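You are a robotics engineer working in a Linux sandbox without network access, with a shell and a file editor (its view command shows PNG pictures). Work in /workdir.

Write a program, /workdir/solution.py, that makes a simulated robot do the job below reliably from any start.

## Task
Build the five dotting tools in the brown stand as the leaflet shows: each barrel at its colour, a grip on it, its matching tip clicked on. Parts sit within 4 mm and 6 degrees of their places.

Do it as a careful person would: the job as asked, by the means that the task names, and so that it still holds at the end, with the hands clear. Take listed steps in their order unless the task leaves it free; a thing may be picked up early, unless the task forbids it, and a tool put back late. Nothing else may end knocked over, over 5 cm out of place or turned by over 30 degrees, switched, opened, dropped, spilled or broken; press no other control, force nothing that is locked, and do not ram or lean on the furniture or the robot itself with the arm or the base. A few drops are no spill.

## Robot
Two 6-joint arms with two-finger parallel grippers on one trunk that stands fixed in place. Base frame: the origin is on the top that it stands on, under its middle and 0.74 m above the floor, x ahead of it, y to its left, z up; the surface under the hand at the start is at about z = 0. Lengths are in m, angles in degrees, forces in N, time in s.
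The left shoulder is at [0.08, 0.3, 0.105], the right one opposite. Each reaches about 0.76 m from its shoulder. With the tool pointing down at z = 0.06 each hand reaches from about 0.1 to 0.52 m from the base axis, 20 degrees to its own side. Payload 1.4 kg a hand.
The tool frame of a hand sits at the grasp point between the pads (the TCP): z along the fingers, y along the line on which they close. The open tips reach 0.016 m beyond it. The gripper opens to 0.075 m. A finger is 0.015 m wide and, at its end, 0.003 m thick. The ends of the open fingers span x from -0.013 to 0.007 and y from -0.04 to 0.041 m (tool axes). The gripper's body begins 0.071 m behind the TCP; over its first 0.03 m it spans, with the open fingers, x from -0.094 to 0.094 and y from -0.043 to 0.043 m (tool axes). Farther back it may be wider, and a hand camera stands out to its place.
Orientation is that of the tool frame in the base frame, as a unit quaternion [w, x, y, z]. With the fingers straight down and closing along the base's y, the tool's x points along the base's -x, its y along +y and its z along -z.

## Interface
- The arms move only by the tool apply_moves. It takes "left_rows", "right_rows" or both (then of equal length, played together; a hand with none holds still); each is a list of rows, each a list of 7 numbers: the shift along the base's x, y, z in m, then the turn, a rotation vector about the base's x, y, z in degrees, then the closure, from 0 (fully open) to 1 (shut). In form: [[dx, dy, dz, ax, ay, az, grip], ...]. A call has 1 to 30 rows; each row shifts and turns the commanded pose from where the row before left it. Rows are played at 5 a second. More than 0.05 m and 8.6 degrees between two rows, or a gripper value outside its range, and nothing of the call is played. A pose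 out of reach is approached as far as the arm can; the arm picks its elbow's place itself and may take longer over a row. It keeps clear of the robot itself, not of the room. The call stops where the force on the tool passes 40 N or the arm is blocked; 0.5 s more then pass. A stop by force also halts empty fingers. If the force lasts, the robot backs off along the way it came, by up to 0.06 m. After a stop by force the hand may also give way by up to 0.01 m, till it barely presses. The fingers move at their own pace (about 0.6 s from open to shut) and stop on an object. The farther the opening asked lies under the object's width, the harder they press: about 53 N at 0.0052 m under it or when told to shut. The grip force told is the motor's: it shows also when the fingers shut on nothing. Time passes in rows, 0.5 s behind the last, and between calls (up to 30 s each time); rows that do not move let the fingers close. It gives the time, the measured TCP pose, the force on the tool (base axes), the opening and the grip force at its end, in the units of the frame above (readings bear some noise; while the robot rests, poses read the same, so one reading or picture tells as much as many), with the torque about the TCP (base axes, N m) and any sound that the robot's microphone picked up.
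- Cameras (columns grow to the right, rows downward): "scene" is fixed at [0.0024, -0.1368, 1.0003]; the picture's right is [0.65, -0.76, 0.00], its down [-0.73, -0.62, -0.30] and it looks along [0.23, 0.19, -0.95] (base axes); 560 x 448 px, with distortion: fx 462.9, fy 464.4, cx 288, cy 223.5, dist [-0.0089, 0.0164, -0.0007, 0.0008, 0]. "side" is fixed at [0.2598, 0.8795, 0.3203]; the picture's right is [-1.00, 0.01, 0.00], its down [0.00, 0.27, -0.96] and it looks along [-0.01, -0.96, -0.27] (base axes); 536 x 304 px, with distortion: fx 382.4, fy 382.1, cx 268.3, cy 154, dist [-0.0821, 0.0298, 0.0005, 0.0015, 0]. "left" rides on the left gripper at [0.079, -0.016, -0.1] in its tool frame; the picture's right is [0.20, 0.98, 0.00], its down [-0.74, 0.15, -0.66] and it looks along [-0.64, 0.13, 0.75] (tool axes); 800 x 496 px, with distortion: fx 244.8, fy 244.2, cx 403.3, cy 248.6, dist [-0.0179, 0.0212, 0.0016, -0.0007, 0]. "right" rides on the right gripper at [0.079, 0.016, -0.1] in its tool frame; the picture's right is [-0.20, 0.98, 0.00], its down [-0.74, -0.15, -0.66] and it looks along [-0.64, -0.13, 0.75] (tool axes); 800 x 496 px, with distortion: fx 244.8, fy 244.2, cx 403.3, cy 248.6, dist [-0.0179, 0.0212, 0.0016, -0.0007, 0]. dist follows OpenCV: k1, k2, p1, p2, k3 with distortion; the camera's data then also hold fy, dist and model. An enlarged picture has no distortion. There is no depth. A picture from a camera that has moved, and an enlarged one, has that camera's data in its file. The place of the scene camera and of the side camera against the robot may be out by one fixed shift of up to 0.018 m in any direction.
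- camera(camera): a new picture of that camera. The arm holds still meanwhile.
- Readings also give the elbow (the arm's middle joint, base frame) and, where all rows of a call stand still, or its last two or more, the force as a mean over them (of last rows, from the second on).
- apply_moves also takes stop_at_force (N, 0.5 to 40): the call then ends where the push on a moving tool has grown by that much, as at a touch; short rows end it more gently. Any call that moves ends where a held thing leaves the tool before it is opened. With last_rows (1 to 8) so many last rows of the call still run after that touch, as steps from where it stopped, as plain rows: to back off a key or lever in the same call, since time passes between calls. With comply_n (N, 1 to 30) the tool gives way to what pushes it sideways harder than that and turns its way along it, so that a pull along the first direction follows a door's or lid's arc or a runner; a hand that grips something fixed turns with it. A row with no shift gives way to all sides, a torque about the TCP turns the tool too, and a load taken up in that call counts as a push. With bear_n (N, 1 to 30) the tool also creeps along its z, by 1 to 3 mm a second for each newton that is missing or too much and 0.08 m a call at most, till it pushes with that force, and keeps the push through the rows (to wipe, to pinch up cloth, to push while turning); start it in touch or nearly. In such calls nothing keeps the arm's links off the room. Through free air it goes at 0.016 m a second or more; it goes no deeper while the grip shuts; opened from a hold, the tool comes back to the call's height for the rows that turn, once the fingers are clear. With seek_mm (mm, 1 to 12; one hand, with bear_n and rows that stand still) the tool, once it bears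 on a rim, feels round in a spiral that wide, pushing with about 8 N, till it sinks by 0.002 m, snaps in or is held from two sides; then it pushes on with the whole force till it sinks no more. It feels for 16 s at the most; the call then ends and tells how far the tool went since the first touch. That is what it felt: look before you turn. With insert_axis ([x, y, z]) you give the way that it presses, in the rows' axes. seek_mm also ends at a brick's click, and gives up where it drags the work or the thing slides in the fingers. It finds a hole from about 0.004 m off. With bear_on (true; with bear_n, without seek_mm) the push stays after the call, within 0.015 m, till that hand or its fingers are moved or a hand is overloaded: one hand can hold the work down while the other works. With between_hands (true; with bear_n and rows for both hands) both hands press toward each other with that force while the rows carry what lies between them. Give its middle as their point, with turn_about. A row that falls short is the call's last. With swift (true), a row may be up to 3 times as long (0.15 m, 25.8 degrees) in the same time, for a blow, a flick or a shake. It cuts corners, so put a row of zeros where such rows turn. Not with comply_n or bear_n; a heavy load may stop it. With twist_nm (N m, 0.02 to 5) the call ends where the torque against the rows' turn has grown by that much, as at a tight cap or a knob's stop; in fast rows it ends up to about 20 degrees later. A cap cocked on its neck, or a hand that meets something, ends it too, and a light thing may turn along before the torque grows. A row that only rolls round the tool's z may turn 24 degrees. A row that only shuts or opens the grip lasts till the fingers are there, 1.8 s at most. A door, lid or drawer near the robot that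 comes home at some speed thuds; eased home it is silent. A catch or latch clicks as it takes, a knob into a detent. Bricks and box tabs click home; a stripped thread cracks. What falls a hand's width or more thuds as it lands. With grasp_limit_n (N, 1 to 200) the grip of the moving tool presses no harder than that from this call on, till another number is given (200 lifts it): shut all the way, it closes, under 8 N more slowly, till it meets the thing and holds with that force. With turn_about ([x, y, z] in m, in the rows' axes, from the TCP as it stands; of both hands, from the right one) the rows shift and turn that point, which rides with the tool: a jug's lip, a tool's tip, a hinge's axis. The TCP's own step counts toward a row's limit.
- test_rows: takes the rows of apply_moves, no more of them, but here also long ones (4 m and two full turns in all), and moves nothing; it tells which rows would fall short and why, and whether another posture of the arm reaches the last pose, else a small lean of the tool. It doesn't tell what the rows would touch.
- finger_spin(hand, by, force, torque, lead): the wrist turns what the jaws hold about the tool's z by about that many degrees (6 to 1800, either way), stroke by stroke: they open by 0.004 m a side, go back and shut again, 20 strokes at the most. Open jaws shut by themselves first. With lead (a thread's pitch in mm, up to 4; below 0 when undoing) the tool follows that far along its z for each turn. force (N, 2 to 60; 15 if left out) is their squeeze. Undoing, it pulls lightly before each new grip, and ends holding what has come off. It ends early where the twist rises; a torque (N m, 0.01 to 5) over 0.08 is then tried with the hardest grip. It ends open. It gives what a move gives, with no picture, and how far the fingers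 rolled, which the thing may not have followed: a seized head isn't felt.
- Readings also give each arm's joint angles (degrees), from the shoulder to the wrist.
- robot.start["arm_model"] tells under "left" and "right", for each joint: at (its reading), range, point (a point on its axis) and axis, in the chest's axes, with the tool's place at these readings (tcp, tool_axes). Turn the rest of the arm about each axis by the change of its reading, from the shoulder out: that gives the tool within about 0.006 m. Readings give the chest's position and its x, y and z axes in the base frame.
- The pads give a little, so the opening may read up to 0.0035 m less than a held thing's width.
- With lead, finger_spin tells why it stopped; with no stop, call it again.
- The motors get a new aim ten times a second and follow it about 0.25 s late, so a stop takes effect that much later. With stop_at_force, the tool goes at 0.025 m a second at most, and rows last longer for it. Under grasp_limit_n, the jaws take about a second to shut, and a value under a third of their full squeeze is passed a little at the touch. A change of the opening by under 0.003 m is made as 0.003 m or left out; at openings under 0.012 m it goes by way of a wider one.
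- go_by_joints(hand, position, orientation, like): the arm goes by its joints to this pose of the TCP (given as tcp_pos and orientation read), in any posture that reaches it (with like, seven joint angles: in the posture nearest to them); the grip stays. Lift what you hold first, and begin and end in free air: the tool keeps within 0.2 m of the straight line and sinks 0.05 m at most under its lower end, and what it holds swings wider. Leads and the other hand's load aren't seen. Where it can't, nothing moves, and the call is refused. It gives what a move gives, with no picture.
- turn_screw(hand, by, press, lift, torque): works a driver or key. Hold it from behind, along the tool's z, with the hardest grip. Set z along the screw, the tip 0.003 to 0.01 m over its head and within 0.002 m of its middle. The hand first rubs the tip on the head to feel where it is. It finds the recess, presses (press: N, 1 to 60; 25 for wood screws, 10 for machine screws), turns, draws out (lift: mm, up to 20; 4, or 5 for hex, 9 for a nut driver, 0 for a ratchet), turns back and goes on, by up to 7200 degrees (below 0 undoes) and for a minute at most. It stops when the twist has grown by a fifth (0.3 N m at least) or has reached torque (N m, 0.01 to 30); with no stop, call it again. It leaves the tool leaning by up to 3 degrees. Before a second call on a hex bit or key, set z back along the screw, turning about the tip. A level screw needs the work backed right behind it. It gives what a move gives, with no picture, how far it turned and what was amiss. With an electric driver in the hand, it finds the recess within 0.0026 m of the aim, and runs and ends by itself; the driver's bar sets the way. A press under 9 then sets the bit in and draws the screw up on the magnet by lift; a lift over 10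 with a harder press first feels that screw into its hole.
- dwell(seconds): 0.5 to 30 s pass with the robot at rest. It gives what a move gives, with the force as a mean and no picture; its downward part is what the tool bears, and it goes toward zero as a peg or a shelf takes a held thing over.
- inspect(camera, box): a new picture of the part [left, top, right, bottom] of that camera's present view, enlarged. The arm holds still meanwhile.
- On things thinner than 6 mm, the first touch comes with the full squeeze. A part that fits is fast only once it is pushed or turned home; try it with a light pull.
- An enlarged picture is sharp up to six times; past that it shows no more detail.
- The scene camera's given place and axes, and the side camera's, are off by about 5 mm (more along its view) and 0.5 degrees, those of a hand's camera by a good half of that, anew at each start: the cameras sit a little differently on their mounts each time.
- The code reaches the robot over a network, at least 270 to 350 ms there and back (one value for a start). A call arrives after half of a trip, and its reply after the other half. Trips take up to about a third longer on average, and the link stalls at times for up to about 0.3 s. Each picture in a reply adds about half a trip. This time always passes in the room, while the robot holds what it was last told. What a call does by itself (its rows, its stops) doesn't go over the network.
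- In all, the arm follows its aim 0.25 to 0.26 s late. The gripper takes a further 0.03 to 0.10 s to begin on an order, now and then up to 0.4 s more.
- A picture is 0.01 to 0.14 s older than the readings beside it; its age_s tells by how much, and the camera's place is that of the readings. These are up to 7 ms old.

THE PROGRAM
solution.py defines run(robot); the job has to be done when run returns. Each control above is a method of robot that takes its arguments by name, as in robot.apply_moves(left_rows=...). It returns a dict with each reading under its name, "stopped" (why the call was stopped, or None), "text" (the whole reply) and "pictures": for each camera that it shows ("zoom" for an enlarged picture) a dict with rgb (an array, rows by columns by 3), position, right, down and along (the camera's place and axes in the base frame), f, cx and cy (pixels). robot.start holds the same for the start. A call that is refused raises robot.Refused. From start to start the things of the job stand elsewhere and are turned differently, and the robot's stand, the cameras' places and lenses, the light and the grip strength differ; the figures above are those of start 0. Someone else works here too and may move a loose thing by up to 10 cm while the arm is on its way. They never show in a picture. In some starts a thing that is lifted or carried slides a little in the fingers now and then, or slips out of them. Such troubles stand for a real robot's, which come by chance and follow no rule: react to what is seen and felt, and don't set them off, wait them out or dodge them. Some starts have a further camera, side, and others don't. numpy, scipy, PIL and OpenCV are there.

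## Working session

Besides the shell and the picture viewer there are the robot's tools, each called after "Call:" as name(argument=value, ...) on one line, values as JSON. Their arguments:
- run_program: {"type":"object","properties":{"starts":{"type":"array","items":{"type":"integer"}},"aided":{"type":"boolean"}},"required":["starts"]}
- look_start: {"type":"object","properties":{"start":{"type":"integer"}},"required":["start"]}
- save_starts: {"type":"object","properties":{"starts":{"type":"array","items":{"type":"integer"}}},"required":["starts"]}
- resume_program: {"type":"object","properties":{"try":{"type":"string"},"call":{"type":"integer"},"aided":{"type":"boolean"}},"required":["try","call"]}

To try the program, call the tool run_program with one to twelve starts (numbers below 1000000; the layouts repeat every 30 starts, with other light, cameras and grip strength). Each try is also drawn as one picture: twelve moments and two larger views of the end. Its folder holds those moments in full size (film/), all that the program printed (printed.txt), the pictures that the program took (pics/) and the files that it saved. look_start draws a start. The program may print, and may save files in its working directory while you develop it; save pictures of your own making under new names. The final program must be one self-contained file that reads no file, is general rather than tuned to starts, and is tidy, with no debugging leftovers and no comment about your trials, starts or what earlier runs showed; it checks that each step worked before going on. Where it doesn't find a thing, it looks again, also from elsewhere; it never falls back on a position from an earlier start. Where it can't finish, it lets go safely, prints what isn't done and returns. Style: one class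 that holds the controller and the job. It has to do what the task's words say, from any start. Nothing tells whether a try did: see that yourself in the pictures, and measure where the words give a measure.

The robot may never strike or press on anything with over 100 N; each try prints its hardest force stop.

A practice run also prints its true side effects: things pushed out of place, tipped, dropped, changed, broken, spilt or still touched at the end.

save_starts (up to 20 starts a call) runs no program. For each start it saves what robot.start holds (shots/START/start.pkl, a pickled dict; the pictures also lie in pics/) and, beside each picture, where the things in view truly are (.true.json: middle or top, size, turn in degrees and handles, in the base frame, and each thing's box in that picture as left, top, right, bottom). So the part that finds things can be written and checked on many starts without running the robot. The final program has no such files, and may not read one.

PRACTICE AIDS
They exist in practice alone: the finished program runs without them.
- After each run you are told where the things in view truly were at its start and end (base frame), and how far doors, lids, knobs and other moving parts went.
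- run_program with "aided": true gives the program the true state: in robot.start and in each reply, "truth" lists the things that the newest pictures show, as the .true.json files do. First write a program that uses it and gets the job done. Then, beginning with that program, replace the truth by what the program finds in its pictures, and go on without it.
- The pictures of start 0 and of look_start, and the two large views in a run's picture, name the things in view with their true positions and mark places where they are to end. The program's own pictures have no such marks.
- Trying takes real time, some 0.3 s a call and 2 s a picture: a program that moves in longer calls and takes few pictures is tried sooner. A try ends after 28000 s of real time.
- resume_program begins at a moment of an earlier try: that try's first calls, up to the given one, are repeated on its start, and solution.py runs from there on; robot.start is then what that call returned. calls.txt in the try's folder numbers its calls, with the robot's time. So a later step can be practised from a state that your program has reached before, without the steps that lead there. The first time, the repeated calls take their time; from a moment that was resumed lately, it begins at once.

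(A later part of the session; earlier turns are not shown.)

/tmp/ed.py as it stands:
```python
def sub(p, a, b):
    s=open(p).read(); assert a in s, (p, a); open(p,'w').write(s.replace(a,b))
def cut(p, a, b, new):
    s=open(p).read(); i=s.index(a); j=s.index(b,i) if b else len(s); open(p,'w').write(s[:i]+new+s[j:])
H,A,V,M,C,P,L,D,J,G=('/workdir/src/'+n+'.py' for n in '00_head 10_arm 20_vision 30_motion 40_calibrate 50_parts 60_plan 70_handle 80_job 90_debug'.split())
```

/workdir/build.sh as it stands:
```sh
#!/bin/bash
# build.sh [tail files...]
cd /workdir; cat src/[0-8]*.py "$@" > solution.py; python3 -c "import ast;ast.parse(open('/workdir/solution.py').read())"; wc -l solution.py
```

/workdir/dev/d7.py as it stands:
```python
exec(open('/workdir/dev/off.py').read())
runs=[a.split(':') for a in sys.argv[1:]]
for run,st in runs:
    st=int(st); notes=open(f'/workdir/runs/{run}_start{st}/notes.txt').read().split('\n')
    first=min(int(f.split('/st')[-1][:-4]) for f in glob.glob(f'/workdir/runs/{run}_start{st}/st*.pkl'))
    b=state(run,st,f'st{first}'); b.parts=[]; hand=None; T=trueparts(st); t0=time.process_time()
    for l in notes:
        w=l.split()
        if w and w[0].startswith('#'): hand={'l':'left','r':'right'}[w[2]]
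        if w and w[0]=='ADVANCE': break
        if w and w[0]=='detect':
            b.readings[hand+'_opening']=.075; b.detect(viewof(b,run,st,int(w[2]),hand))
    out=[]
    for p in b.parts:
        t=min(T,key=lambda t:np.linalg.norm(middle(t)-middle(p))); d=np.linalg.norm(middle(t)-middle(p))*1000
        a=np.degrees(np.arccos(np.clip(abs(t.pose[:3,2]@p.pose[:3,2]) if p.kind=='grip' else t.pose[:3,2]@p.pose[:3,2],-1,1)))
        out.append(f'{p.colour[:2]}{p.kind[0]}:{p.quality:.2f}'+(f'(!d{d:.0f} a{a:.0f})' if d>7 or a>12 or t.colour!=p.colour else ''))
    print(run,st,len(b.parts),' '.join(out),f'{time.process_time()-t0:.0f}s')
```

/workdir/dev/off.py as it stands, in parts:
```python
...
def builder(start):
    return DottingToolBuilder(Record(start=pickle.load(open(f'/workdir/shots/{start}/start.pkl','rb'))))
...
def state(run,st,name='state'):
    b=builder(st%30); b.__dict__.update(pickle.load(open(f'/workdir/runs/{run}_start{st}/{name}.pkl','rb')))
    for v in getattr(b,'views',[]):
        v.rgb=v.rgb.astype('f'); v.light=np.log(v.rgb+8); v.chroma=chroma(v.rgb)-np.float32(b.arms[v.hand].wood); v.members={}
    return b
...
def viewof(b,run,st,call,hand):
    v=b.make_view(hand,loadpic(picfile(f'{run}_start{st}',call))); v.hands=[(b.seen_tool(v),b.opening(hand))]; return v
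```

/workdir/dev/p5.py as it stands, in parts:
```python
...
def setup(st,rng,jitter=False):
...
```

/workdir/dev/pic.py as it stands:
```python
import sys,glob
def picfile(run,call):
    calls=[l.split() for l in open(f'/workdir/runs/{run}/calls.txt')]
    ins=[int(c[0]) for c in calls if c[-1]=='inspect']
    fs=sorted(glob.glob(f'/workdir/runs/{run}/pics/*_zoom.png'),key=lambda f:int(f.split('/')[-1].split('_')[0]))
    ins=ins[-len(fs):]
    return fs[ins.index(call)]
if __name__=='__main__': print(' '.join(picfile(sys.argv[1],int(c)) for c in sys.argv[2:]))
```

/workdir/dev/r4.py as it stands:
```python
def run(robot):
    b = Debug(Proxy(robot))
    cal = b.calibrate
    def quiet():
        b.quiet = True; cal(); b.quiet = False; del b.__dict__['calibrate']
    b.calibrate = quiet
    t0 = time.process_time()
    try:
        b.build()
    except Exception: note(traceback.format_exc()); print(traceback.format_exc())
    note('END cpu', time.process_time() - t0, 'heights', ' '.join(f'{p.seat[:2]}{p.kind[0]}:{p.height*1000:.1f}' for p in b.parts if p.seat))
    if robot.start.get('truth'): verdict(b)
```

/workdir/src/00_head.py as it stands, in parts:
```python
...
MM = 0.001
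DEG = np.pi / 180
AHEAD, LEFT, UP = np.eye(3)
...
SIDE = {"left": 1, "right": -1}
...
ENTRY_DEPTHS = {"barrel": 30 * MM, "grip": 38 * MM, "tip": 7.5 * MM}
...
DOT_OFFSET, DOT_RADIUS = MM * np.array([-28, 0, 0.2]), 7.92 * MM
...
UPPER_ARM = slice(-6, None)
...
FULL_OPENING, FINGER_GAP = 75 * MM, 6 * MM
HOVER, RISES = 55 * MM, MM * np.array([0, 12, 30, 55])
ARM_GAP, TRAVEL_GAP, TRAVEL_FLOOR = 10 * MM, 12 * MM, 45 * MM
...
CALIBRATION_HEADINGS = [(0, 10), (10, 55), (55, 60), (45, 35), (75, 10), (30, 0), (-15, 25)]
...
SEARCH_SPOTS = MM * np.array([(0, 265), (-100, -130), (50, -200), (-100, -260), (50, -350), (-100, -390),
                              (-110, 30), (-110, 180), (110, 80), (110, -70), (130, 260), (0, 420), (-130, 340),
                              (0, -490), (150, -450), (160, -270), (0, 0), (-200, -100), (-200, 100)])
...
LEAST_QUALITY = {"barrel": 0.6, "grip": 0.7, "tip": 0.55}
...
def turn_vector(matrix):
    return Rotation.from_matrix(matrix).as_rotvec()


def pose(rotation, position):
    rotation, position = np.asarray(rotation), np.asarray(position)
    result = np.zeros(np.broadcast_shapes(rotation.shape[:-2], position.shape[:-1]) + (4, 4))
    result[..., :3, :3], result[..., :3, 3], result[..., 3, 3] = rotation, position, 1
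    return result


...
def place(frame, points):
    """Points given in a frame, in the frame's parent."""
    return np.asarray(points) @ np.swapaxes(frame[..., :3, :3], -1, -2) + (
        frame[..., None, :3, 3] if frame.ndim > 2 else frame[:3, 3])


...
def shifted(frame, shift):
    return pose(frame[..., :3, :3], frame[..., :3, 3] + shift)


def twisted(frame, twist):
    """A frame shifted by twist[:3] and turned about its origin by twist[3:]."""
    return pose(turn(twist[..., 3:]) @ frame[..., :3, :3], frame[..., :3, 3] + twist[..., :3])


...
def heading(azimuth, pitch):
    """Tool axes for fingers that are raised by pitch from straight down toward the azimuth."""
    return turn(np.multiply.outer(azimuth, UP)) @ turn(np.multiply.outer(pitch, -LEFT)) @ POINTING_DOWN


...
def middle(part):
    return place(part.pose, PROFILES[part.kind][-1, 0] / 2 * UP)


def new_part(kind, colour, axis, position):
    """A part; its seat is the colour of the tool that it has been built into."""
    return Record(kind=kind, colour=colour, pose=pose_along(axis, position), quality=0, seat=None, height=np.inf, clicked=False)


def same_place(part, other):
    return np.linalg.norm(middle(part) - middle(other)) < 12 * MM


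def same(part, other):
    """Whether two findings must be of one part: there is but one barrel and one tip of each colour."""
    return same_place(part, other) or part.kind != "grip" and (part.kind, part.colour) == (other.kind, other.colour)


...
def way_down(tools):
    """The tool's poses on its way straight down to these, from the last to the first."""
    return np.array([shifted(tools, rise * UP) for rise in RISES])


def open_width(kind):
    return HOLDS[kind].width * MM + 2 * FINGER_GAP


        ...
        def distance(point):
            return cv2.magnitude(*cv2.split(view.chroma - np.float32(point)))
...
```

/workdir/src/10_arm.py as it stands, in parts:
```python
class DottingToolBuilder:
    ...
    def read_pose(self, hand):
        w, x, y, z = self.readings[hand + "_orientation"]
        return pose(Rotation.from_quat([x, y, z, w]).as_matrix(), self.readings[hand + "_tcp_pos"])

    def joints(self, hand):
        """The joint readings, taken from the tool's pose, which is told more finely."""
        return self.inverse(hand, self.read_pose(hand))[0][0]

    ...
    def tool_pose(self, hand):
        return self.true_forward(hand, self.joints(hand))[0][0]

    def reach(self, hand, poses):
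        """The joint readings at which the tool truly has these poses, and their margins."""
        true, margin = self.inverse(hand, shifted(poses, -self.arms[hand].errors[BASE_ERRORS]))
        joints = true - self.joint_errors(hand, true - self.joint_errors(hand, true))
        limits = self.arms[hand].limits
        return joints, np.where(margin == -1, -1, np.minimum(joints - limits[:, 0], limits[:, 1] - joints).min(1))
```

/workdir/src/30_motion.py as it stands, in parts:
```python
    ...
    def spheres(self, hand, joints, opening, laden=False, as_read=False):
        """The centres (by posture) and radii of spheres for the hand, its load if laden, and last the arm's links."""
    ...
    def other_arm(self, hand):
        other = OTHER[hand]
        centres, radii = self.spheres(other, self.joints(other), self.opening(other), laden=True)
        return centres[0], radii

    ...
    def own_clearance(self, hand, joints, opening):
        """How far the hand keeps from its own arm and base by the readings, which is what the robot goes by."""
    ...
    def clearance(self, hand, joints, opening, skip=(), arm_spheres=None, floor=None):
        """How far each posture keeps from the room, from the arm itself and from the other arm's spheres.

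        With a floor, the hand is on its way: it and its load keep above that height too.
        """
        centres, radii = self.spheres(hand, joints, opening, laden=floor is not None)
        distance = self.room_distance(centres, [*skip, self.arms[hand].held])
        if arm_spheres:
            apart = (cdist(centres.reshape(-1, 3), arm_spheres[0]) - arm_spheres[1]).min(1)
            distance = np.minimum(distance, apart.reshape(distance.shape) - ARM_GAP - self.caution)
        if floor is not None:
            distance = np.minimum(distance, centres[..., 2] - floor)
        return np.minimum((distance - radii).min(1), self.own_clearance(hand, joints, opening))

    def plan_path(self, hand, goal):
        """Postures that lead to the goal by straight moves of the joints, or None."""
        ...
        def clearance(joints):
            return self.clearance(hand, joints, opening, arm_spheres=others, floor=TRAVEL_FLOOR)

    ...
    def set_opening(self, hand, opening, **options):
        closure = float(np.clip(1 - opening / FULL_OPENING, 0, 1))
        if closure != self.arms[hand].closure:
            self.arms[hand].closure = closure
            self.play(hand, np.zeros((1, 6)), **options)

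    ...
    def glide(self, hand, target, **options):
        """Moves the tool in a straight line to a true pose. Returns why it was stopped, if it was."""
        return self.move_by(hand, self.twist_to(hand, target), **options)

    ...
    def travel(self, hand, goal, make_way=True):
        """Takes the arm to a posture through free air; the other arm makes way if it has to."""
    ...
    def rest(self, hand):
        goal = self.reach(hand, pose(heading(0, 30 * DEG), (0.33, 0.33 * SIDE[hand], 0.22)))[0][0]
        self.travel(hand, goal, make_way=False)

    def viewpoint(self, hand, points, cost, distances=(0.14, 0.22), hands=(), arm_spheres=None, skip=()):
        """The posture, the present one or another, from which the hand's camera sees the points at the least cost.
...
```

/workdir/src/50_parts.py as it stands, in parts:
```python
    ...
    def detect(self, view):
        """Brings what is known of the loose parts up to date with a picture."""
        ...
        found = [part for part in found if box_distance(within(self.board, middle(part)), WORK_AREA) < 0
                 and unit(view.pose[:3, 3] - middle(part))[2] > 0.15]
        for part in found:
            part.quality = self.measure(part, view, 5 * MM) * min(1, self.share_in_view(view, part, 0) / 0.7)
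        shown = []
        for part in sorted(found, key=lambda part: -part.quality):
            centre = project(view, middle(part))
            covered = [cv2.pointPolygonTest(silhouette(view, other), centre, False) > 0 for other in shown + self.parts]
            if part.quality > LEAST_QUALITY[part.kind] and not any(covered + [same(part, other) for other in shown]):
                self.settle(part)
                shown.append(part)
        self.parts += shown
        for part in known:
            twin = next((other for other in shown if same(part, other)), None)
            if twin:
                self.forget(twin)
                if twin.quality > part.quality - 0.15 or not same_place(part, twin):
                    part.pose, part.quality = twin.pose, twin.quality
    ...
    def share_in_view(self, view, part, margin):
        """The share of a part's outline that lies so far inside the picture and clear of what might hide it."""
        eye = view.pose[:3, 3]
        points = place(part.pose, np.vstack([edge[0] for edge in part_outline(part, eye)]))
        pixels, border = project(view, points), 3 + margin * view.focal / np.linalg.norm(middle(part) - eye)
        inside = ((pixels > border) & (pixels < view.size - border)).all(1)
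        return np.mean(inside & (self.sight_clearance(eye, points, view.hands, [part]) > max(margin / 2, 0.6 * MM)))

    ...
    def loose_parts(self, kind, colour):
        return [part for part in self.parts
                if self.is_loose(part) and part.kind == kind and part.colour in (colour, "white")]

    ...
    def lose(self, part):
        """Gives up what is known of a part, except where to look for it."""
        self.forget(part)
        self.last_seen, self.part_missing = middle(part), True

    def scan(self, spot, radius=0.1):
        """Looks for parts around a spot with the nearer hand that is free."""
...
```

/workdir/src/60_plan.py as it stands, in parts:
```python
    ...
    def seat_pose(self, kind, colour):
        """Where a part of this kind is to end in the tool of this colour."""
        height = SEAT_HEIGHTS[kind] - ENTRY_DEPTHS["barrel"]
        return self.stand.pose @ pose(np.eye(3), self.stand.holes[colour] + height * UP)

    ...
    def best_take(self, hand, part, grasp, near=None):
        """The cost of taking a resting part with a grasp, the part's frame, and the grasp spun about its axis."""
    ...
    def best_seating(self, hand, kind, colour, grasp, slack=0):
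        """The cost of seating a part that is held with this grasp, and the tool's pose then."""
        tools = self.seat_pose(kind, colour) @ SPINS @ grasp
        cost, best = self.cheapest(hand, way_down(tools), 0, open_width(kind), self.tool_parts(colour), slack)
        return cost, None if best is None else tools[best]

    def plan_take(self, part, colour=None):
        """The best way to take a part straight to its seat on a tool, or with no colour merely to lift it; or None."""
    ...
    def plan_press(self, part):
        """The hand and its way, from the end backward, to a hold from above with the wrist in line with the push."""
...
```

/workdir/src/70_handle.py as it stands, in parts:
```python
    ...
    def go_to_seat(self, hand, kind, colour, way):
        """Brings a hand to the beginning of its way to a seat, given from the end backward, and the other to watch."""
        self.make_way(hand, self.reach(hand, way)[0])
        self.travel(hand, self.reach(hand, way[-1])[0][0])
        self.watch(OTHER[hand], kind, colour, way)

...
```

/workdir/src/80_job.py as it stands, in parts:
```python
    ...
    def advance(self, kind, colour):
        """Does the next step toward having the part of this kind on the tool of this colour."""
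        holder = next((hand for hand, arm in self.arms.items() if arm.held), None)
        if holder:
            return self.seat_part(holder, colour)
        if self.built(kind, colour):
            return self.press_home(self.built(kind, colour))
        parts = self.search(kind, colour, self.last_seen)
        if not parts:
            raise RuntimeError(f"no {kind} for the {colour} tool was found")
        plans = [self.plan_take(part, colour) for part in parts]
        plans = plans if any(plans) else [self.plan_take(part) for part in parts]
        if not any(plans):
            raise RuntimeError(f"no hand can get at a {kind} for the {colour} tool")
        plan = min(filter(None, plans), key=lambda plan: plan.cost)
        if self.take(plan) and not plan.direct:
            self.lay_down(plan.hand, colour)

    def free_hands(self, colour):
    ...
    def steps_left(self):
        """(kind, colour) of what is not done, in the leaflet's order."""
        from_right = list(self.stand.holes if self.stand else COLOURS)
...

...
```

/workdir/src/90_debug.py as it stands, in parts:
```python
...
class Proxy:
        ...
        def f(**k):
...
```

View /workdir/v/a.png

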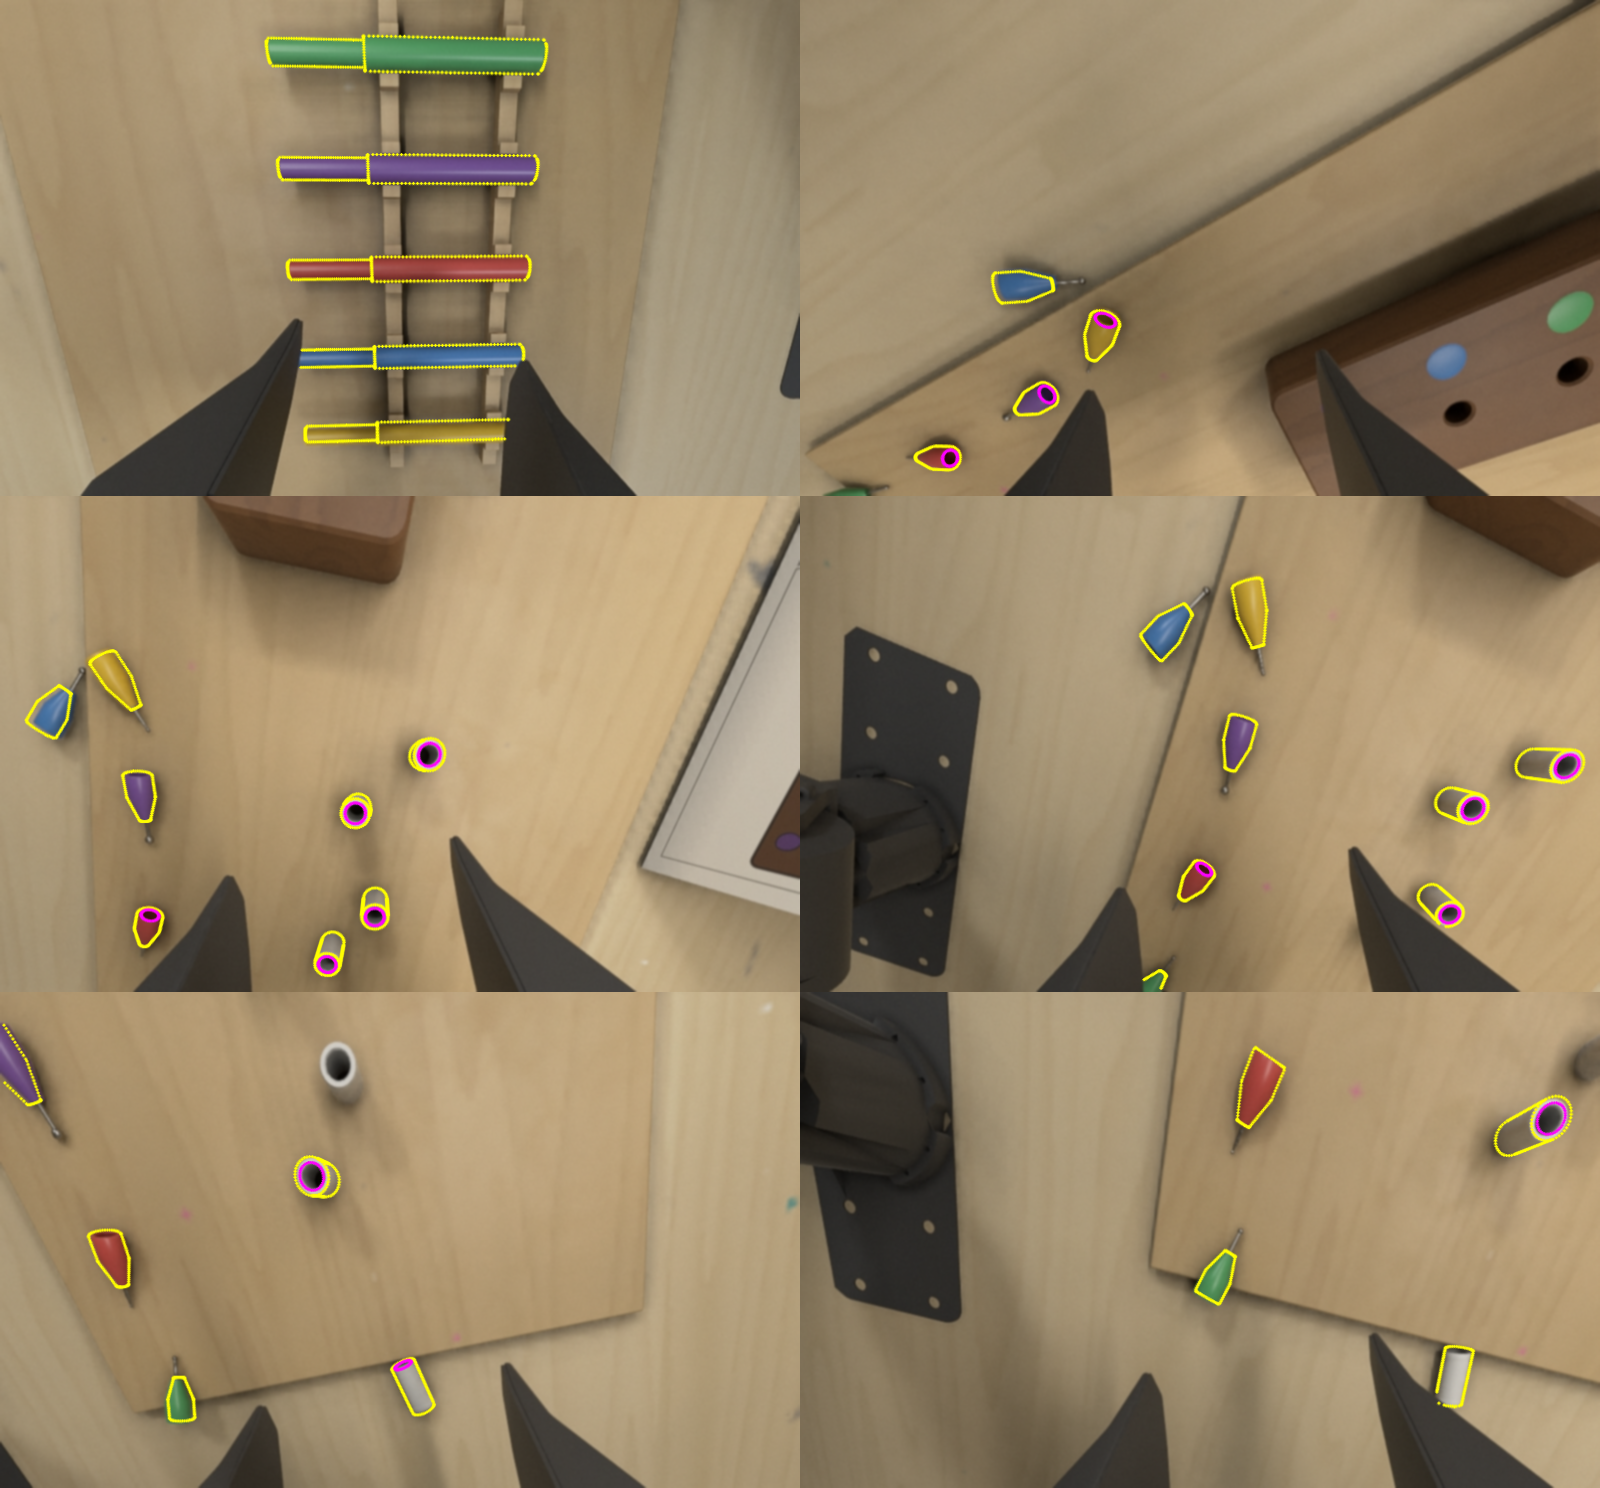

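```bash
cd /workdir && cat > /tmp/t.py <<'E'
exec(open('/workdir/dev/off.py').read())
run,st='017',0
notes=open(f'/workdir/runs/{run}_start{st}/notes.txt').read().split('\n')
first=min(int(f.split('/st')[-1][:-4]) for f in glob.glob(f'/workdir/runs/{run}_start{st}/st*.pkl'))
b=state(run,st,f'st{first}'); b.parts=[]
m=b.measure
def meas(part,view,reach):
    p0=middle(part); s=m(part,view,reach)
    if LOG: print(part.colour,part.kind,(p0*1000).round(),part.pose[:3,2],'->',(middle(part)*1000).round(),round(s,2),b.share_in_view(view,part,0))
    return s
b.measure=meas
for l in notes:
    w=l.split()
    if w and w[0].startswith('#'): hand={'l':'left','r':'right'}[w[2]]
    if w and w[0]=='ADVANCE': break
    if w and w[0]=='detect':
        LOG=w[2]=='43'
        b.readings[hand+'_opening']=.075; v=viewof(b,run,st,int(w[2]),hand); b.detect(v)
E
python3 /tmp/t.py
```

```text
green tip [ 229. -339.   15.] [ 0.25  0.94 -0.22] -> [ 226. -339.   10.] 1.0 1.0
white grip [ 362. -214.   24.] [0.01 0.   1.  ] -> [ 364. -215.   22.] 0.66 1.0
white grip [ 345. -246.   24.] [0.01 0.01 1.  ] -> [ 344. -248.   22.] 0.95 1.0
red tip [ 231. -260.   15.] [-0.27 -0.93 -0.24] -> [ 231. -260.   14.] 0.94 1.0
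white grip [ 365. -216.   24.] [0. 0. 1.] -> [ 364. -215.   22.] 0.63 1.0
white grip [ 346. -248.   24.] [0. 0. 1.] -> [ 344. -248.   22.] 0.92 1.0
white grip [ 366. -358.    7.] [-0.21  0.98  0.06] -> [ 366. -358.    3.] 0.88 1.0
white grip [ 366. -354.   15.] [0. 0. 1.] -> [ 366. -351.   16.] 0.33 1.0
white grip [ 365. -216.   24.] [0. 0. 1.] -> [ 364. -215.   22.] 0.63 1.0
white grip [ 346. -248.   24.] [0. 0. 1.] -> [ 344. -248.   22.] 0.93 1.0
white grip [ 366. -358.    7.] [-0.21  0.98  0.06] -> [ 366. -358.    3.] 0.88 1.0
white grip [ 366. -354.   15.] [0. 0. 1.] -> [ 366. -351.   16.] 0.33 1.0
red tip [ 232. -260.   15.] [-0.27 -0.94 -0.22] -> [ 231. -260.   14.] 1.0 1.0
red tip [ 231. -259.   15.] [ 0.47  0.86 -0.22] -> [ 232. -259.   15.] 0.58 1.0
red tip [ 229. -257.   15.] [-0.4   0.89 -0.22] -> [ 232. -258.   15.] 0.5 1.0
green tip [ 230. -337.   15.] [ 0.22  0.94 -0.26] -> [ 227. -339.   11.] 1.0 1.0
green tip [ 230. -339.   15.] [-0.61 -0.79 -0.09] -> [ 230. -339.   17.] 0.53 1.0
green tip [ 229. -336.   15.] [-0.28  0.94 -0.18] -> [ 232. -339.   13.] 0.56 1.0
purple tip [ 231. -180.   15.] [-0.15  0.96 -0.22] -> [ 231. -180.   15.] 0.52 0.765625
purple tip [ 231. -183.   15.] [-0.46 -0.86 -0.21] -> [ 231. -181.   15.] 0.44 0.75
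purple tip [ 235. -181.   15.] [ 0.6   0.77 -0.21] -> [ 234. -181.   15.] 0.3 0.8181818181818182
```

```bash
cd /workdir && cat dev/d8.py && grep -h "detect pic" runs/019_start*/notes.txt | grep -o "whg:0\.[56][0-9]" | sort | uniq -c
```

```text
exec(open('/workdir/dev/off.py').read())
LEAST_QUALITY['grip']=.55
for run,st in [a.split(':') for a in sys.argv[1:]]:
    st=int(st); notes=open(f'/workdir/runs/{run}_start{st}/notes.txt').read().split('\n'); T=[t for t in trueparts(st) if t.kind=='grip']
    sts=sorted(int(f.split('/st')[-1][:-4]) for f in glob.glob(f'/workdir/runs/{run}_start{st}/st*.pkl')); hand=None; n=0
    for l in notes:
        w=l.split()
        if w and w[0].startswith('#'): hand={'l':'left','r':'right'}[w[2]]; op=float(l.split('] o ')[1].split()[0])
        if w and w[0]=='detect' and int(w[2])<760:
            c=int(w[2]); b=state(run,st,f'st{max([s for s in sts if s<c]+sts[:1])}'); b.parts=[p for p in b.parts if p.seat]; b.readings[hand+'_opening']=op
            for a in b.arms.values(): a.held=None
            v=viewof(b,run,st,c,hand); b.detect(v)
            for p in b.parts:
                if p.kind=='grip' and not p.seat:
                    d=min(np.linalg.norm(middle(t)-middle(p)) for t in T)*1000
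                    m=np.zeros(v.rgb.shape[:2],'uint8'); cv2.fillConvexPoly(m,silhouette(v,p).astype(int),1); ring=cv2.dilate(m,np.ones((25,25)))>m; m=m>0
                    print('ghost' if d>12 else 'real',run,st,c,f'{p.quality:.2f}',(middle(p)*1000).round(),'up',round(abs(p.pose[2,2]),1),'grey',np.median(v.chroma[m],0),'ring',np.median(v.chroma[ring],0),'light',round(float(np.median(v.light[m][:,1])-np.median(v.light[ring][:,1])),2),flush=True)
      1 whg:0.60
      1 whg:0.61
     24 whg:0.63
     68 whg:0.64
     99 whg:0.65
      2 whg:0.66
      1 whg:0.67
      4 whg:0.69
```

```bash
cd /workdir && python3 - <<'E'
exec(open('/tmp/ed.py').read())
sub(P,'''            if part.quality > LEAST_QUALITY[part.kind] and not any(covered + [same(part, other) for other in shown]):
''','''            least = LEAST_QUALITY[part.kind] - 0.15 * any(same_place(part, other) for other in known)
            if part.quality > least and not any(covered + [same(part, other) for other in shown]):
''')
sub(J,'''        if not any(plans):
            raise RuntimeError(f"no hand can get at a {kind} for the {colour} tool")
        plan = min(filter(None, plans), key=lambda plan: plan.cost)
''','''        if not any(plans):
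            for part in parts:
                self.lose(part)
            raise RuntimeError(f"no hand can get at a {kind} for the {colour} tool")
        plan = min(filter(None, plans), key=lambda plan: plan.cost + 10 * max(0.85 - plan.part.quality, 0))
''')
E
python3 dev/d7.py 017:0 019:3; cat dev/p5.py dev/p6.py; ./build.sh src/90_debug.py dev/r4.py
```

```text
017 0 15 whg:0.92(!d8 a90) grt:1.00(!d11 a2) whg:0.87 whg:0.98 whg:0.87(!d7 a1) whg:0.94 blt:1.00(!d15 a81) yet:0.99(!d11 a6) put:1.00 ret:1.00(!d7 a1) grb:0.91 yeb:0.90(!d9 a3) blb:0.90 pub:0.87 reb:0.86 7s
019 3 15 put:0.99(!d13 a127) grt:0.95 whg:0.94 whg:0.95 ret:1.00(!d10 a41) blt:0.78 whg:0.96 whg:0.89 yet:1.00 whg:0.90 grb:0.91 yeb:0.90(!d9 a2) blb:0.90 reb:0.87 pub:0.87 6s
exec(open('/workdir/dev/off.py').read())
BD={6:(.348,-.041),10:(.348,.109),15:(.348,-.041)}
def setup(st,rng,jitter=False):
    b=builder(st); T=truth(st); bd=[t['centre'] for t in T if 'board' in t['name']]
    parts=trueparts(st)
    if bd: bx,by=bd[0][:2]
    else:
        bs=[middle(p) for p in parts if p.kind=='barrel']; bx=bs[0][0]+.029; by=min(x[1] for x in bs)-.18
    b.stand=Record(kind='stand',pose=pose(np.eye(3),(bx-.032,by,STAND_TOP)),holes={c:(k-2)*HOLE_SPACING*LEFT for k,c in enumerate(['purple','blue','green','yellow','red'])})
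    b.board=b.stand.pose
    for a in b.arms.values():
        if jitter: a.errors[:6]+=rng.normal(size=6)*ERROR_SIZES[:6]; a.errors[BASE_ERRORS]=-(b.true_forward('left' if a is b.arms['left'] else 'right',a.at)[0][0]-a.tool)[:3,3]
    for p in parts:
        p.quality=1;p.height=np.inf;p.clicked=False
        if jitter and p.kind=='tip' and abs(p.pose[2,2])<.9:
            m=middle(p); ax=turn(rng.uniform(-np.pi,np.pi)*UP)@p.pose[:3,2]; p.pose=pose_along(ax,m+np.r_[rng.normal(size=2)*.005,0]-ax*.0125)
    b.parts=parts; return b
if __name__=='__main__':
  for st in range(int(sys.argv[1]),30,2):
    rng=np.random.default_rng(st+int(sys.argv[2])*100); b=setup(st,rng,int(sys.argv[2])); out=[]; t0=time.process_time()
    for kind,colour in b.steps_left():
        ps=b.loose_parts(kind,colour)
        if not ps: out.append(f'{colour[:2]}{kind[0]}:-'); p=new_part(kind,colour if kind!='grip' else 'white',UP,0*UP); b.parts.append(p)
        else:
            plans=[b.plan_take(p,colour) for p in ps]
            if any(plans): pl=min(filter(None,plans),key=lambda p:p.cost); p=pl.part; tag=f'{pl.cost:.0f}' if pl.cost>3 else ''
            else:
                plans=[b.plan_take(p) for p in ps]
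                if any(plans): pl=min(filter(None,plans),key=lambda p:p.cost); p=pl.part; tag=f'S{pl.cost:.0f}'
                else: p=ps[0]; tag=f'NONE{(middle(p)*1000).round()}{p.pose[:3,2].round(1)}'
            if tag: out.append(f'{colour[:2]}{kind[0]}:{tag}')
        p.seat=colour; p.pose=b.seat_pose(kind,colour); p.height=0; p.clicked=True
        if kind=='tip':
            try: b.plan_press(p)
            except RuntimeError: out.append('NOPRESS'+colour)
    print(st,b.stand.pose[:2,3].round(2),' '.join(out),f'{time.process_time()-t0:.0f}s',flush=True)
def why(b,p,hands=('right','left'),n=14):
  for hand in hands:
    out=[]
    for c,g in grasps(p.kind,False):
        fr=pose_along(p.pose[:3,2],p.pose[:3,3])
        for sp in SPINS@g:
            T=fr@sp
            if abs(T[2,1])<.55 and T[2,2]<-.4:
                q,m=b.reach(hand,way_down(T))
                if m.min()>3*DEG:
                    cs,r=b.spheres(hand,q,open_width(p.kind)); d=b.room_distance(cs,[p])-r; own=b.own_clearance(hand,q,open_width(p.kind)).min()
                    k=np.unravel_index(d.argmin(),d.shape)
                    out.append((round(min(d.min(),own)*1000,1),round(own*1000),int(k[1]),(cs[k]*1000).round().tolist(),T[:3,2].round(2).tolist(),T[:3,0].round(1).tolist()))
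    print(hand,len(out))
    for o in sorted(out)[::-1][:n]: print('  ',o)
1861 solution.py
```

Call:
run_program(starts=[3,5,6], aided=true)

```text
start 3: the program ran to its end; ended at 3 s after 5 calls; force stops 0; side effects: none; picture: runs/021_start3/film.png
truly, at the start (base frame, m): red tool barrel middle [0.319, 0.273, 0.024], turned 90.0 degrees; white ribbed grip middle [0.372, -0.182, 0.024], turned -95.0 degrees; yellow tool barrel middle [0.319, 0.357, 0.024], turned 90.0 degrees; white ribbed grip middle [0.348, -0.213, 0.024], turned -90.0 degrees; green tool barrel middle [0.319, 0.189, 0.024], turned 90.0 degrees; white ribbed grip middle [0.381, -0.259, 0.024], turned -81.0 degrees; blue tool barrel middle [0.319, 0.315, 0.024], turned 90.0 degrees; white ribbed grip middle [0.348, -0.297, 0.024], turned -90.0 degrees; purple tool barrel middle [0.319, 0.231, 0.024], turned 90.0 degrees; white ribbed grip middle [0.334, -0.33, 0.024], turned -70.0 degrees; red ball tip middle [0.221, -0.317, 0.014], turned -97.0 degrees; yellow ball tip middle [0.279, -0.186, 0.014], turned -95.0 degrees; green ball tip middle [0.26, -0.37, 0.014], turned -19.0 degrees; blue ball tip middle [0.283, -0.213, 0.029], turned -90.0 degrees; purple ball tip middle [0.176, -0.269, 0.005], turned 37.0 degrees; tool work board middle [0.348, 0.009, 0.012], turned -90.0 degrees
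truly, at the end (base frame, m): red tool barrel middle [0.319, 0.273, 0.024], turned 90.0 degrees; white ribbed grip middle [0.372, -0.182, 0.024], turned -95.0 degrees; yellow tool barrel middle [0.319, 0.357, 0.024], turned 90.0 degrees; white ribbed grip middle [0.348, -0.213, 0.024], turned -90.0 degrees; green tool barrel middle [0.319, 0.189, 0.024], turned 90.0 degrees; white ribbed grip middle [0.381, -0.259, 0.024], turned -81.0 degrees; blue tool barrel middle [0.319, 0.315, 0.024], turned 90.0 degrees; white ribbed grip middle [0.348, -0.297, 0.024], turned -90.0 degrees; purple tool barrel middle [0.319, 0.231, 0.024], turned 90.0 degrees; white ribbed grip middle [0.334, -0.33, 0.024], turned -70.0 degrees; red ball tip middle [0.221, -0.317, 0.014], turned -97.0 degrees; yellow ball tip middle [0.279, -0.186, 0.014], turned -95.0 degrees; green ball tip middle [0.26, -0.37, 0.014], turned -19.0 degrees; blue ball tip middle [0.283, -0.213, 0.029], turned -90.0 degrees; purple ball tip middle [0.176, -0.269, 0.005], turned 37.0 degrees; tool work board middle [0.348, 0.009, 0.012], turned -90.0 degrees
Stopping: the right arm finds no free way.
The left hand stays where it is: the left arm finds no free way.
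The right hand stays where it is: the right arm finds no free way.
Not done: the red tool's barrel is not in its place.
Not done: the yellow tool's barrel is not in its place.
Not done: the green tool's barrel is not in its place.
Not done: the blue tool's barrel is not in its place.
Not done: the purple tool's barrel is not in its place.
Not done: the purple tool's grip is not in its place.
Not done: the blue tool's grip is not in its place.
Not done: the green tool's grip is not in its place.
Not done: the yellow tool's grip is not in its place.
Not done: the red tool's grip is not in its place.
Not done: the purple tool's tip is not in its place.
Not done: the blue tool's tip is not in its place.
Not done: the green tool's tip is not in its place.
Not done: the yellow tool's tip is not in its place.
Not done: the red tool's tip is not in its place.

start 5: the program ran to its end; ended at 3 s after 5 calls; force stops 0; side effects: none; picture: runs/021_start5/film.png
truly, at the start (base frame, m): red tool barrel middle [0.269, 0.323, 0.024], turned 90.0 degrees; white ribbed grip middle [0.323, -0.042, 0.024], turned -150.0 degrees; yellow tool barrel middle [0.269, 0.407, 0.024], turned 90.0 degrees; white ribbed grip middle [0.298, -0.163, 0.024], turned -90.0 degrees; green tool barrel middle [0.269, 0.239, 0.024], turned 90.0 degrees; white ribbed grip middle [0.353, -0.186, 0.024], turned 10.0 degrees; blue tool barrel middle [0.269, 0.365, 0.024], turned 90.0 degrees; white ribbed grip middle [0.298, -0.247, 0.024], turned -90.0 degrees; purple tool barrel middle [0.269, 0.281, 0.024], turned 90.0 degrees; white ribbed grip middle [0.34, -0.303, 0.024], turned -88.0 degrees; red ball tip middle [0.17, -0.231, 0.014], turned 173.0 degrees; yellow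 ball tip middle [0.14, -0.105, 0.009], turned -36.0 degrees; green ball tip middle [0.252, -0.299, 0.014], turned -4.0 degrees; blue ball tip middle [0.233, -0.163, 0.029], turned -90.0 degrees; purple ball tip middle [0.233, -0.205, 0.029], turned -90.0 degrees; tool work board middle [0.298, 0.059, 0.012], turned -90.0 degrees
truly, at the end (base frame, m): red tool barrel middle [0.269, 0.323, 0.024], turned 90.0 degrees; white ribbed grip middle [0.323, -0.042, 0.024], turned -150.0 degrees; yellow tool barrel middle [0.269, 0.407, 0.024], turned 90.0 degrees; white ribbed grip middle [0.298, -0.163, 0.024], turned -90.0 degrees; green tool barrel middle [0.269, 0.239, 0.024], turned 90.0 degrees; white ribbed grip middle [0.353, -0.186, 0.024], turned 10.0 degrees; blue tool barrel middle [0.269, 0.365, 0.024], turned 90.0 degrees; white ribbed grip middle [0.298, -0.247, 0.024], turned -90.0 degrees; purple tool barrel middle [0.269, 0.281, 0.024], turned 90.0 degrees; white ribbed grip middle [0.34, -0.303, 0.024], turned -88.0 degrees; red ball tip middle [0.17, -0.231, 0.014], turned 173.0 degrees; yellow ball tip middle [0.14, -0.105, 0.009], turned -36.0 degrees; green ball tip middle [0.252, -0.299, 0.014], turned -4.0 degrees; blue ball tip middle [0.233, -0.163, 0.029], turned -90.0 degrees; purple ball tip middle [0.233, -0.205, 0.029], turned -90.0 degrees; tool work board middle [0.298, 0.059, 0.012], turned -90.0 degrees
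Stopping: the right arm finds no free way.
The left hand stays where it is: the left arm finds no free way.
The right hand stays where it is: the right arm finds no free way.
Not done: the red tool's barrel is not in its place.
Not done: the yellow tool's barrel is not in its place.
Not done: the green tool's barrel is not in its place.
Not done: the blue tool's barrel is not in its place.
Not done: the purple tool's barrel is not in its place.
Not done: the purple tool's grip is not in its place.
Not done: the blue tool's grip is not in its place.
Not done: the green tool's grip is not in its place.
Not done: the yellow tool's grip is not in its place.
Not done: the red tool's grip is not in its place.
Not done: the purple tool's tip is not in its place.
Not done: the blue tool's tip is not in its place.
Not done: the green tool's tip is not in its place.
Not done: the yellow tool's tip is not in its place.
Not done: the red tool's tip is not in its place.

start 6: the program ran to its end; ended at 3 s after 5 calls; force stops 0; side effects: none; picture: runs/021_start6/film.png
truly, at the start (base frame, m): red tool barrel middle [0.319, 0.223, 0.024], turned 90.0 degrees; white ribbed grip middle [0.385, -0.225, 0.024], turned 44.0 degrees; yellow tool barrel middle [0.319, 0.307, 0.024], turned 90.0 degrees; white ribbed grip middle [0.357, -0.27, 0.024], turned 16.0 degrees; green tool barrel middle [0.319, 0.139, 0.024], turned 90.0 degrees; white ribbed grip middle [0.348, -0.305, 0.024], turned -90.0 degrees; blue tool barrel middle [0.319, 0.265, 0.024], turned 90.0 degrees; white ribbed grip middle [0.348, -0.347, 0.024], turned -90.0 degrees; purple tool barrel middle [0.319, 0.181, 0.024], turned 90.0 degrees; white ribbed grip middle [0.375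, -0.394, 0.024], turned -63.0 degrees; red ball tip middle [0.189, -0.386, 0.009], turned -122.0 degrees; yellow ball tip middle [0.249, -0.219, 0.014], turned -152.0 degrees; green ball tip middle [0.244, -0.45, 0.009], turned -134.0 degrees; blue ball tip middle [0.229, -0.248, 0.014], turned -104.0 degrees; purple ball tip middle [0.218, -0.295, 0.015], turned -89.0 degrees; brown tool stand middle [0.308, -0.041, 0.029], turned -90.0 degrees
truly, at the end (base frame, m): red tool barrel middle [0.319, 0.223, 0.024], turned 90.0 degrees; white ribbed grip middle [0.385, -0.225, 0.024], turned 44.0 degrees; yellow tool barrel middle [0.319, 0.307, 0.024], turned 90.0 degrees; white ribbed grip middle [0.357, -0.27, 0.024], turned 16.0 degrees; green tool barrel middle [0.319, 0.139, 0.024], turned 90.0 degrees; white ribbed grip middle [0.348, -0.305, 0.024], turned -90.0 degrees; blue tool barrel middle [0.319, 0.265, 0.024], turned 90.0 degrees; white ribbed grip middle [0.348, -0.347, 0.024], turned -90.0 degrees; purple tool barrel middle [0.319, 0.181, 0.024], turned 90.0 degrees; white ribbed grip middle [0.375, -0.394, 0.024], turned -63.0 degrees; red ball tip middle [0.189, -0.386, 0.009], turned -122.0 degrees; yellow ball tip middle [0.249, -0.219, 0.014], turned -152.0 degrees; green ball tip middle [0.244, -0.45, 0.009], turned -134.0 degrees; blue ball tip middle [0.229, -0.248, 0.014], turned -104.0 degrees; purple ball tip middle [0.218, -0.295, 0.015], turned -89.0 degrees; brown tool stand middle [0.308, -0.041, 0.029], turned -90.0 degrees
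Stopping: the right arm finds no free way.
The left hand stays where it is: the left arm finds no free way.
The right hand stays where it is: the right arm finds no free way.
Not done: the red tool's barrel is not in its place.
Not done: the yellow tool's barrel is not in its place.
Not done: the green tool's barrel is not in its place.
Not done: the blue tool's barrel is not in its place.
Not done: the purple tool's barrel is not in its place.
Not done: the purple tool's grip is not in its place.
Not done: the blue tool's grip is not in its place.
Not done: the green tool's grip is not in its place.
Not done: the yellow tool's grip is not in its place.
Not done: the red tool's grip is not in its place.
Not done: the purple tool's tip is not in its place.
Not done: the blue tool's tip is not in its place.
Not done: the green tool's tip is not in its place.
Not done: the yellow tool's tip is not in its place.
Not done: the red tool's tip is not in its place.
```

```bash
cd /workdir && cat runs/021_start3/notes.txt | cut -c1-200 | head; cat > /tmp/t.py <<'E'
exec(open('/workdir/dev/off.py').read())
b=builder(3)
for hand in b.arms:
    q=b.joints(hand); cs,r=b.spheres(hand,q,.075)
    print(hand,b.clearance(hand,q,.075,floor=TRAVEL_FLOOR), b.own_clearance(hand,q,.075))
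    print((cs[0,-15:]*1000).round(), r[-15:]*1000)
    goal=b.reach(hand, pose(heading(0, 30 * DEG), (0.33, 0.33 * SIDE[hand], 0.22)))[0][0]
    qs=np.linspace(q,goal,12)
    print(b.clearance(hand,qs,.075,floor=TRAVEL_FLOOR,arm_spheres=b.other_arm(hand))*1000)
    print(b.plan_path(hand,goal))
E
python3 /tmp/t.py
```

```text
END cpu 0.280154987 heights 
TRUE yellow tool barrel [0.319, 0.357, 0.024] tilt 90 z [0.019, 0.03]
TRUE blue tool barrel [0.319, 0.315, 0.024] tilt 90 z [0.019, 0.03]
TRUE red tool barrel [0.319, 0.273, 0.024] tilt 90 z [0.019, 0.03]
TRUE purple tool barrel [0.319, 0.231, 0.024] tilt 90 z [0.019, 0.03]
TRUE green tool barrel [0.319, 0.189, 0.024] tilt 90 z [0.019, 0.03]
TRUE tool work board [0.348, 0.009, 0.012] tilt 0 z [0.0, 0.024]
TRUE yellow ball tip [0.279, -0.186, 0.014] tilt 103 z [0.003, 0.025]
TRUE white ribbed grip [0.372, -0.182, 0.024] tilt 0 z [0.009, 0.039]
TRUE white ribbed grip [0.348, -0.213, 0.024] tilt 0 z [0.009, 0.039]
left [0.01] [0.09]
[[463. 298. 278.]
 [504. 298. 293.]
 [451. 299. 351.]
 [440. 299. 366.]
 [406. 299. 373.]
 [358. 299. 376.]
 [315. 299. 380.]
 [275. 299. 371.]
 [214. 299. 396.]
 [194. 300. 343.]
 [171. 300. 296.]
 [144. 300. 250.]
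 [116. 300. 205.]
 [ 97. 300. 147.]
 [ 74. 300.  99.]] [38. 42. 45. 50. 48. 40. 40. 43. 75. 46. 45. 45. 45. 47. 47.]
[6.99 6.64 6.31 6.01 5.73 5.49 5.27 5.09 4.93 4.81 4.73 4.67]
None
right [0.01] [0.09]
[[ 463. -298.  278.]
 [ 504. -298.  293.]
 [ 451. -299.  351.]
 [ 440. -299.  365.]
 [ 406. -299.  373.]
 [ 358. -299.  376.]
 [ 314. -299.  380.]
 [ 275. -299.  371.]
 [ 214. -299.  396.]
 [ 194. -299.  343.]
 [ 171. -300.  296.]
 [ 143. -300.  250.]
 [ 116. -300.  205.]
 [  97. -300.  147.]
 [  74. -300.   99.]] [38. 42. 45. 50. 48. 40. 40. 43. 75. 46. 45. 45. 45. 47. 47.]
[6.98 6.63 6.3  6.   5.73 5.48 5.27 5.08 4.93 4.81 4.73 4.67]
None
```

```bash
cd /workdir && python3 - <<'E'
exec(open('/tmp/ed.py').read())
sub(M,'''            distance = np.minimum(distance, centres[..., 2] - floor)
''','''            distance[:, :UPPER_ARM.start] = np.minimum(distance, centres[..., 2] - floor)[:, :UPPER_ARM.start]
''')
E
cat > dev/p7.py <<'E'
# path planning dry run: survey viewpoints, takes and seatings, with teleporting arms
import sys; argv=sys.argv[1:]; __name__='x'
exec(open('/workdir/dev/p5.py').read())
def tele(b):
    def play(hand,twists,**o):
        T=b.read_pose(hand)
        for t in twists: T=twisted(T,t)
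        x,y,z,w=Rotation.from_matrix(T[:3,:3]).as_quat(); b.readings[hand+'_orientation']=[w,x,y,z]; b.readings[hand+'_tcp_pos']=T[:3,3]
        b.readings[hand+'_opening']=max(FULL_OPENING*(1-b.arms[hand].closure),.012); b.rows+=len(twists)
    b.play=play; b.rows=0; b.photograph=lambda *a: None; b.detect=lambda v: None
for st in map(int,argv):
    rng=np.random.default_rng(st); b=setup(st,rng,True); tele(b); t0=time.process_time(); out=[]
    def attempt(name,f):
        try: return f()
        except RuntimeError as e: out.append(f'{name}:{e}')
    for hand in b.arms:
        for az,pi in CALIBRATION_HEADINGS:
            points = place(b.stand.pose, [hole + offset for hole in b.stand.holes.values() for offset in (DOT_OFFSET, 0)])
            g=b.viewpoint(hand,points,lambda tools,eyes:6*np.linalg.norm(turn_vector(tools[:, :3, :3] @ heading(-SIDE[hand]*az*DEG, pi*DEG).T), axis=1)+20*np.maximum(.4-eyes[:,2],0),(.15,.22))
            attempt('cal',lambda:b.travel(hand,g))
    for k,spot in enumerate(place(b.board, np.pad(SEARCH_SPOTS, ((0, 0), (0, 1))))):
        b.photograph=lambda *a: 1; n=b.rows; attempt(f'scan{k}',lambda:b.scan(spot))
    for kind,colour in b.steps_left():
        ps=b.loose_parts(kind,colour); plans=[b.plan_take(p,colour) for p in ps]
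        if any(plans):
            pl=min(filter(None,plans),key=lambda p:p.cost); p=pl.part; hand=pl.hand
            def go():
                b.set_opening(hand,open_width(kind)); fr,g=b.best_take(hand,p,pl.grasp)[1]
                b.travel(hand,b.reach(hand,shifted(fr@g,HOVER*UP))[0][0]); b.arms[hand].held=p; b.arms[hand].in_hand=np.linalg.inv(g); b.set_opening(hand,0)
                seated=b.best_seating(hand,kind,colour,g,slack=1)[1]; over=[shifted(seated,(ENTRY_DEPTHS[kind]+m)*UP) for m in (2*MM,18*MM)]
                p.pose=b.tool_pose(hand)@b.arms[hand].in_hand
                b.go_to_seat(hand,kind,colour,np.array([over[0],*way_down(seated),over[1]])); b.glide(hand,shifted(seated,HOVER*UP))
            attempt(colour+kind,go); b.arms[hand].held=None
        else: p=ps[0] if ps else new_part(kind,colour,UP,0*UP); b.parts+=[] if ps else [p]; out.append('S'+colour+kind)
        p.seat=colour; p.pose=b.seat_pose(kind,colour); p.height=0; p.clicked=True
        if kind=='tip':
            def pr():
                hand,way=b.plan_press(p); b.set_opening(hand,open_width(kind)); b.go_to_seat(hand,kind,colour,way)
            attempt('press'+colour,pr)
    for hand in b.arms: attempt('rest',lambda:b.rest(hand))
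    print(st,out,b.rows,'rows',f'{time.process_time()-t0:.0f}s',flush=True)
E
(timeout 560 python3 dev/p7.py 3 6 12 0 > /tmp/o1 2>&1 & timeout 560 python3 dev/p7.py 5 10 19 20 > /tmp/o2 2>&1; wait); cat /tmp/o1 /tmp/o2
```

```text
3 ['Syellowtip', 'Spurpletip'] 990 rows 12s
6 ['Sredtip', 'Syellowtip'] 1028 rows 13s
12 ['Syellowtip', 'Sbluetip'] 1096 rows 19s
0 ['Spurplegrip'] 1117 rows 18s
5 ['Syellowtip'] 1134 rows 17s
10 ['Syellowtip'] 1102 rows 17s
19 [] 1292 rows 21s
20 [] 1161 rows 15s
```

```bash
cd /workdir && ./build.sh src/90_debug.py dev/r4.py && grep -n "UPPER_ARM.start" solution.py
```

```text
1861 solution.py
805:            distance[:, :UPPER_ARM.start] = np.minimum(distance, centres[..., 2] - floor)[:, :UPPER_ARM.start]
```

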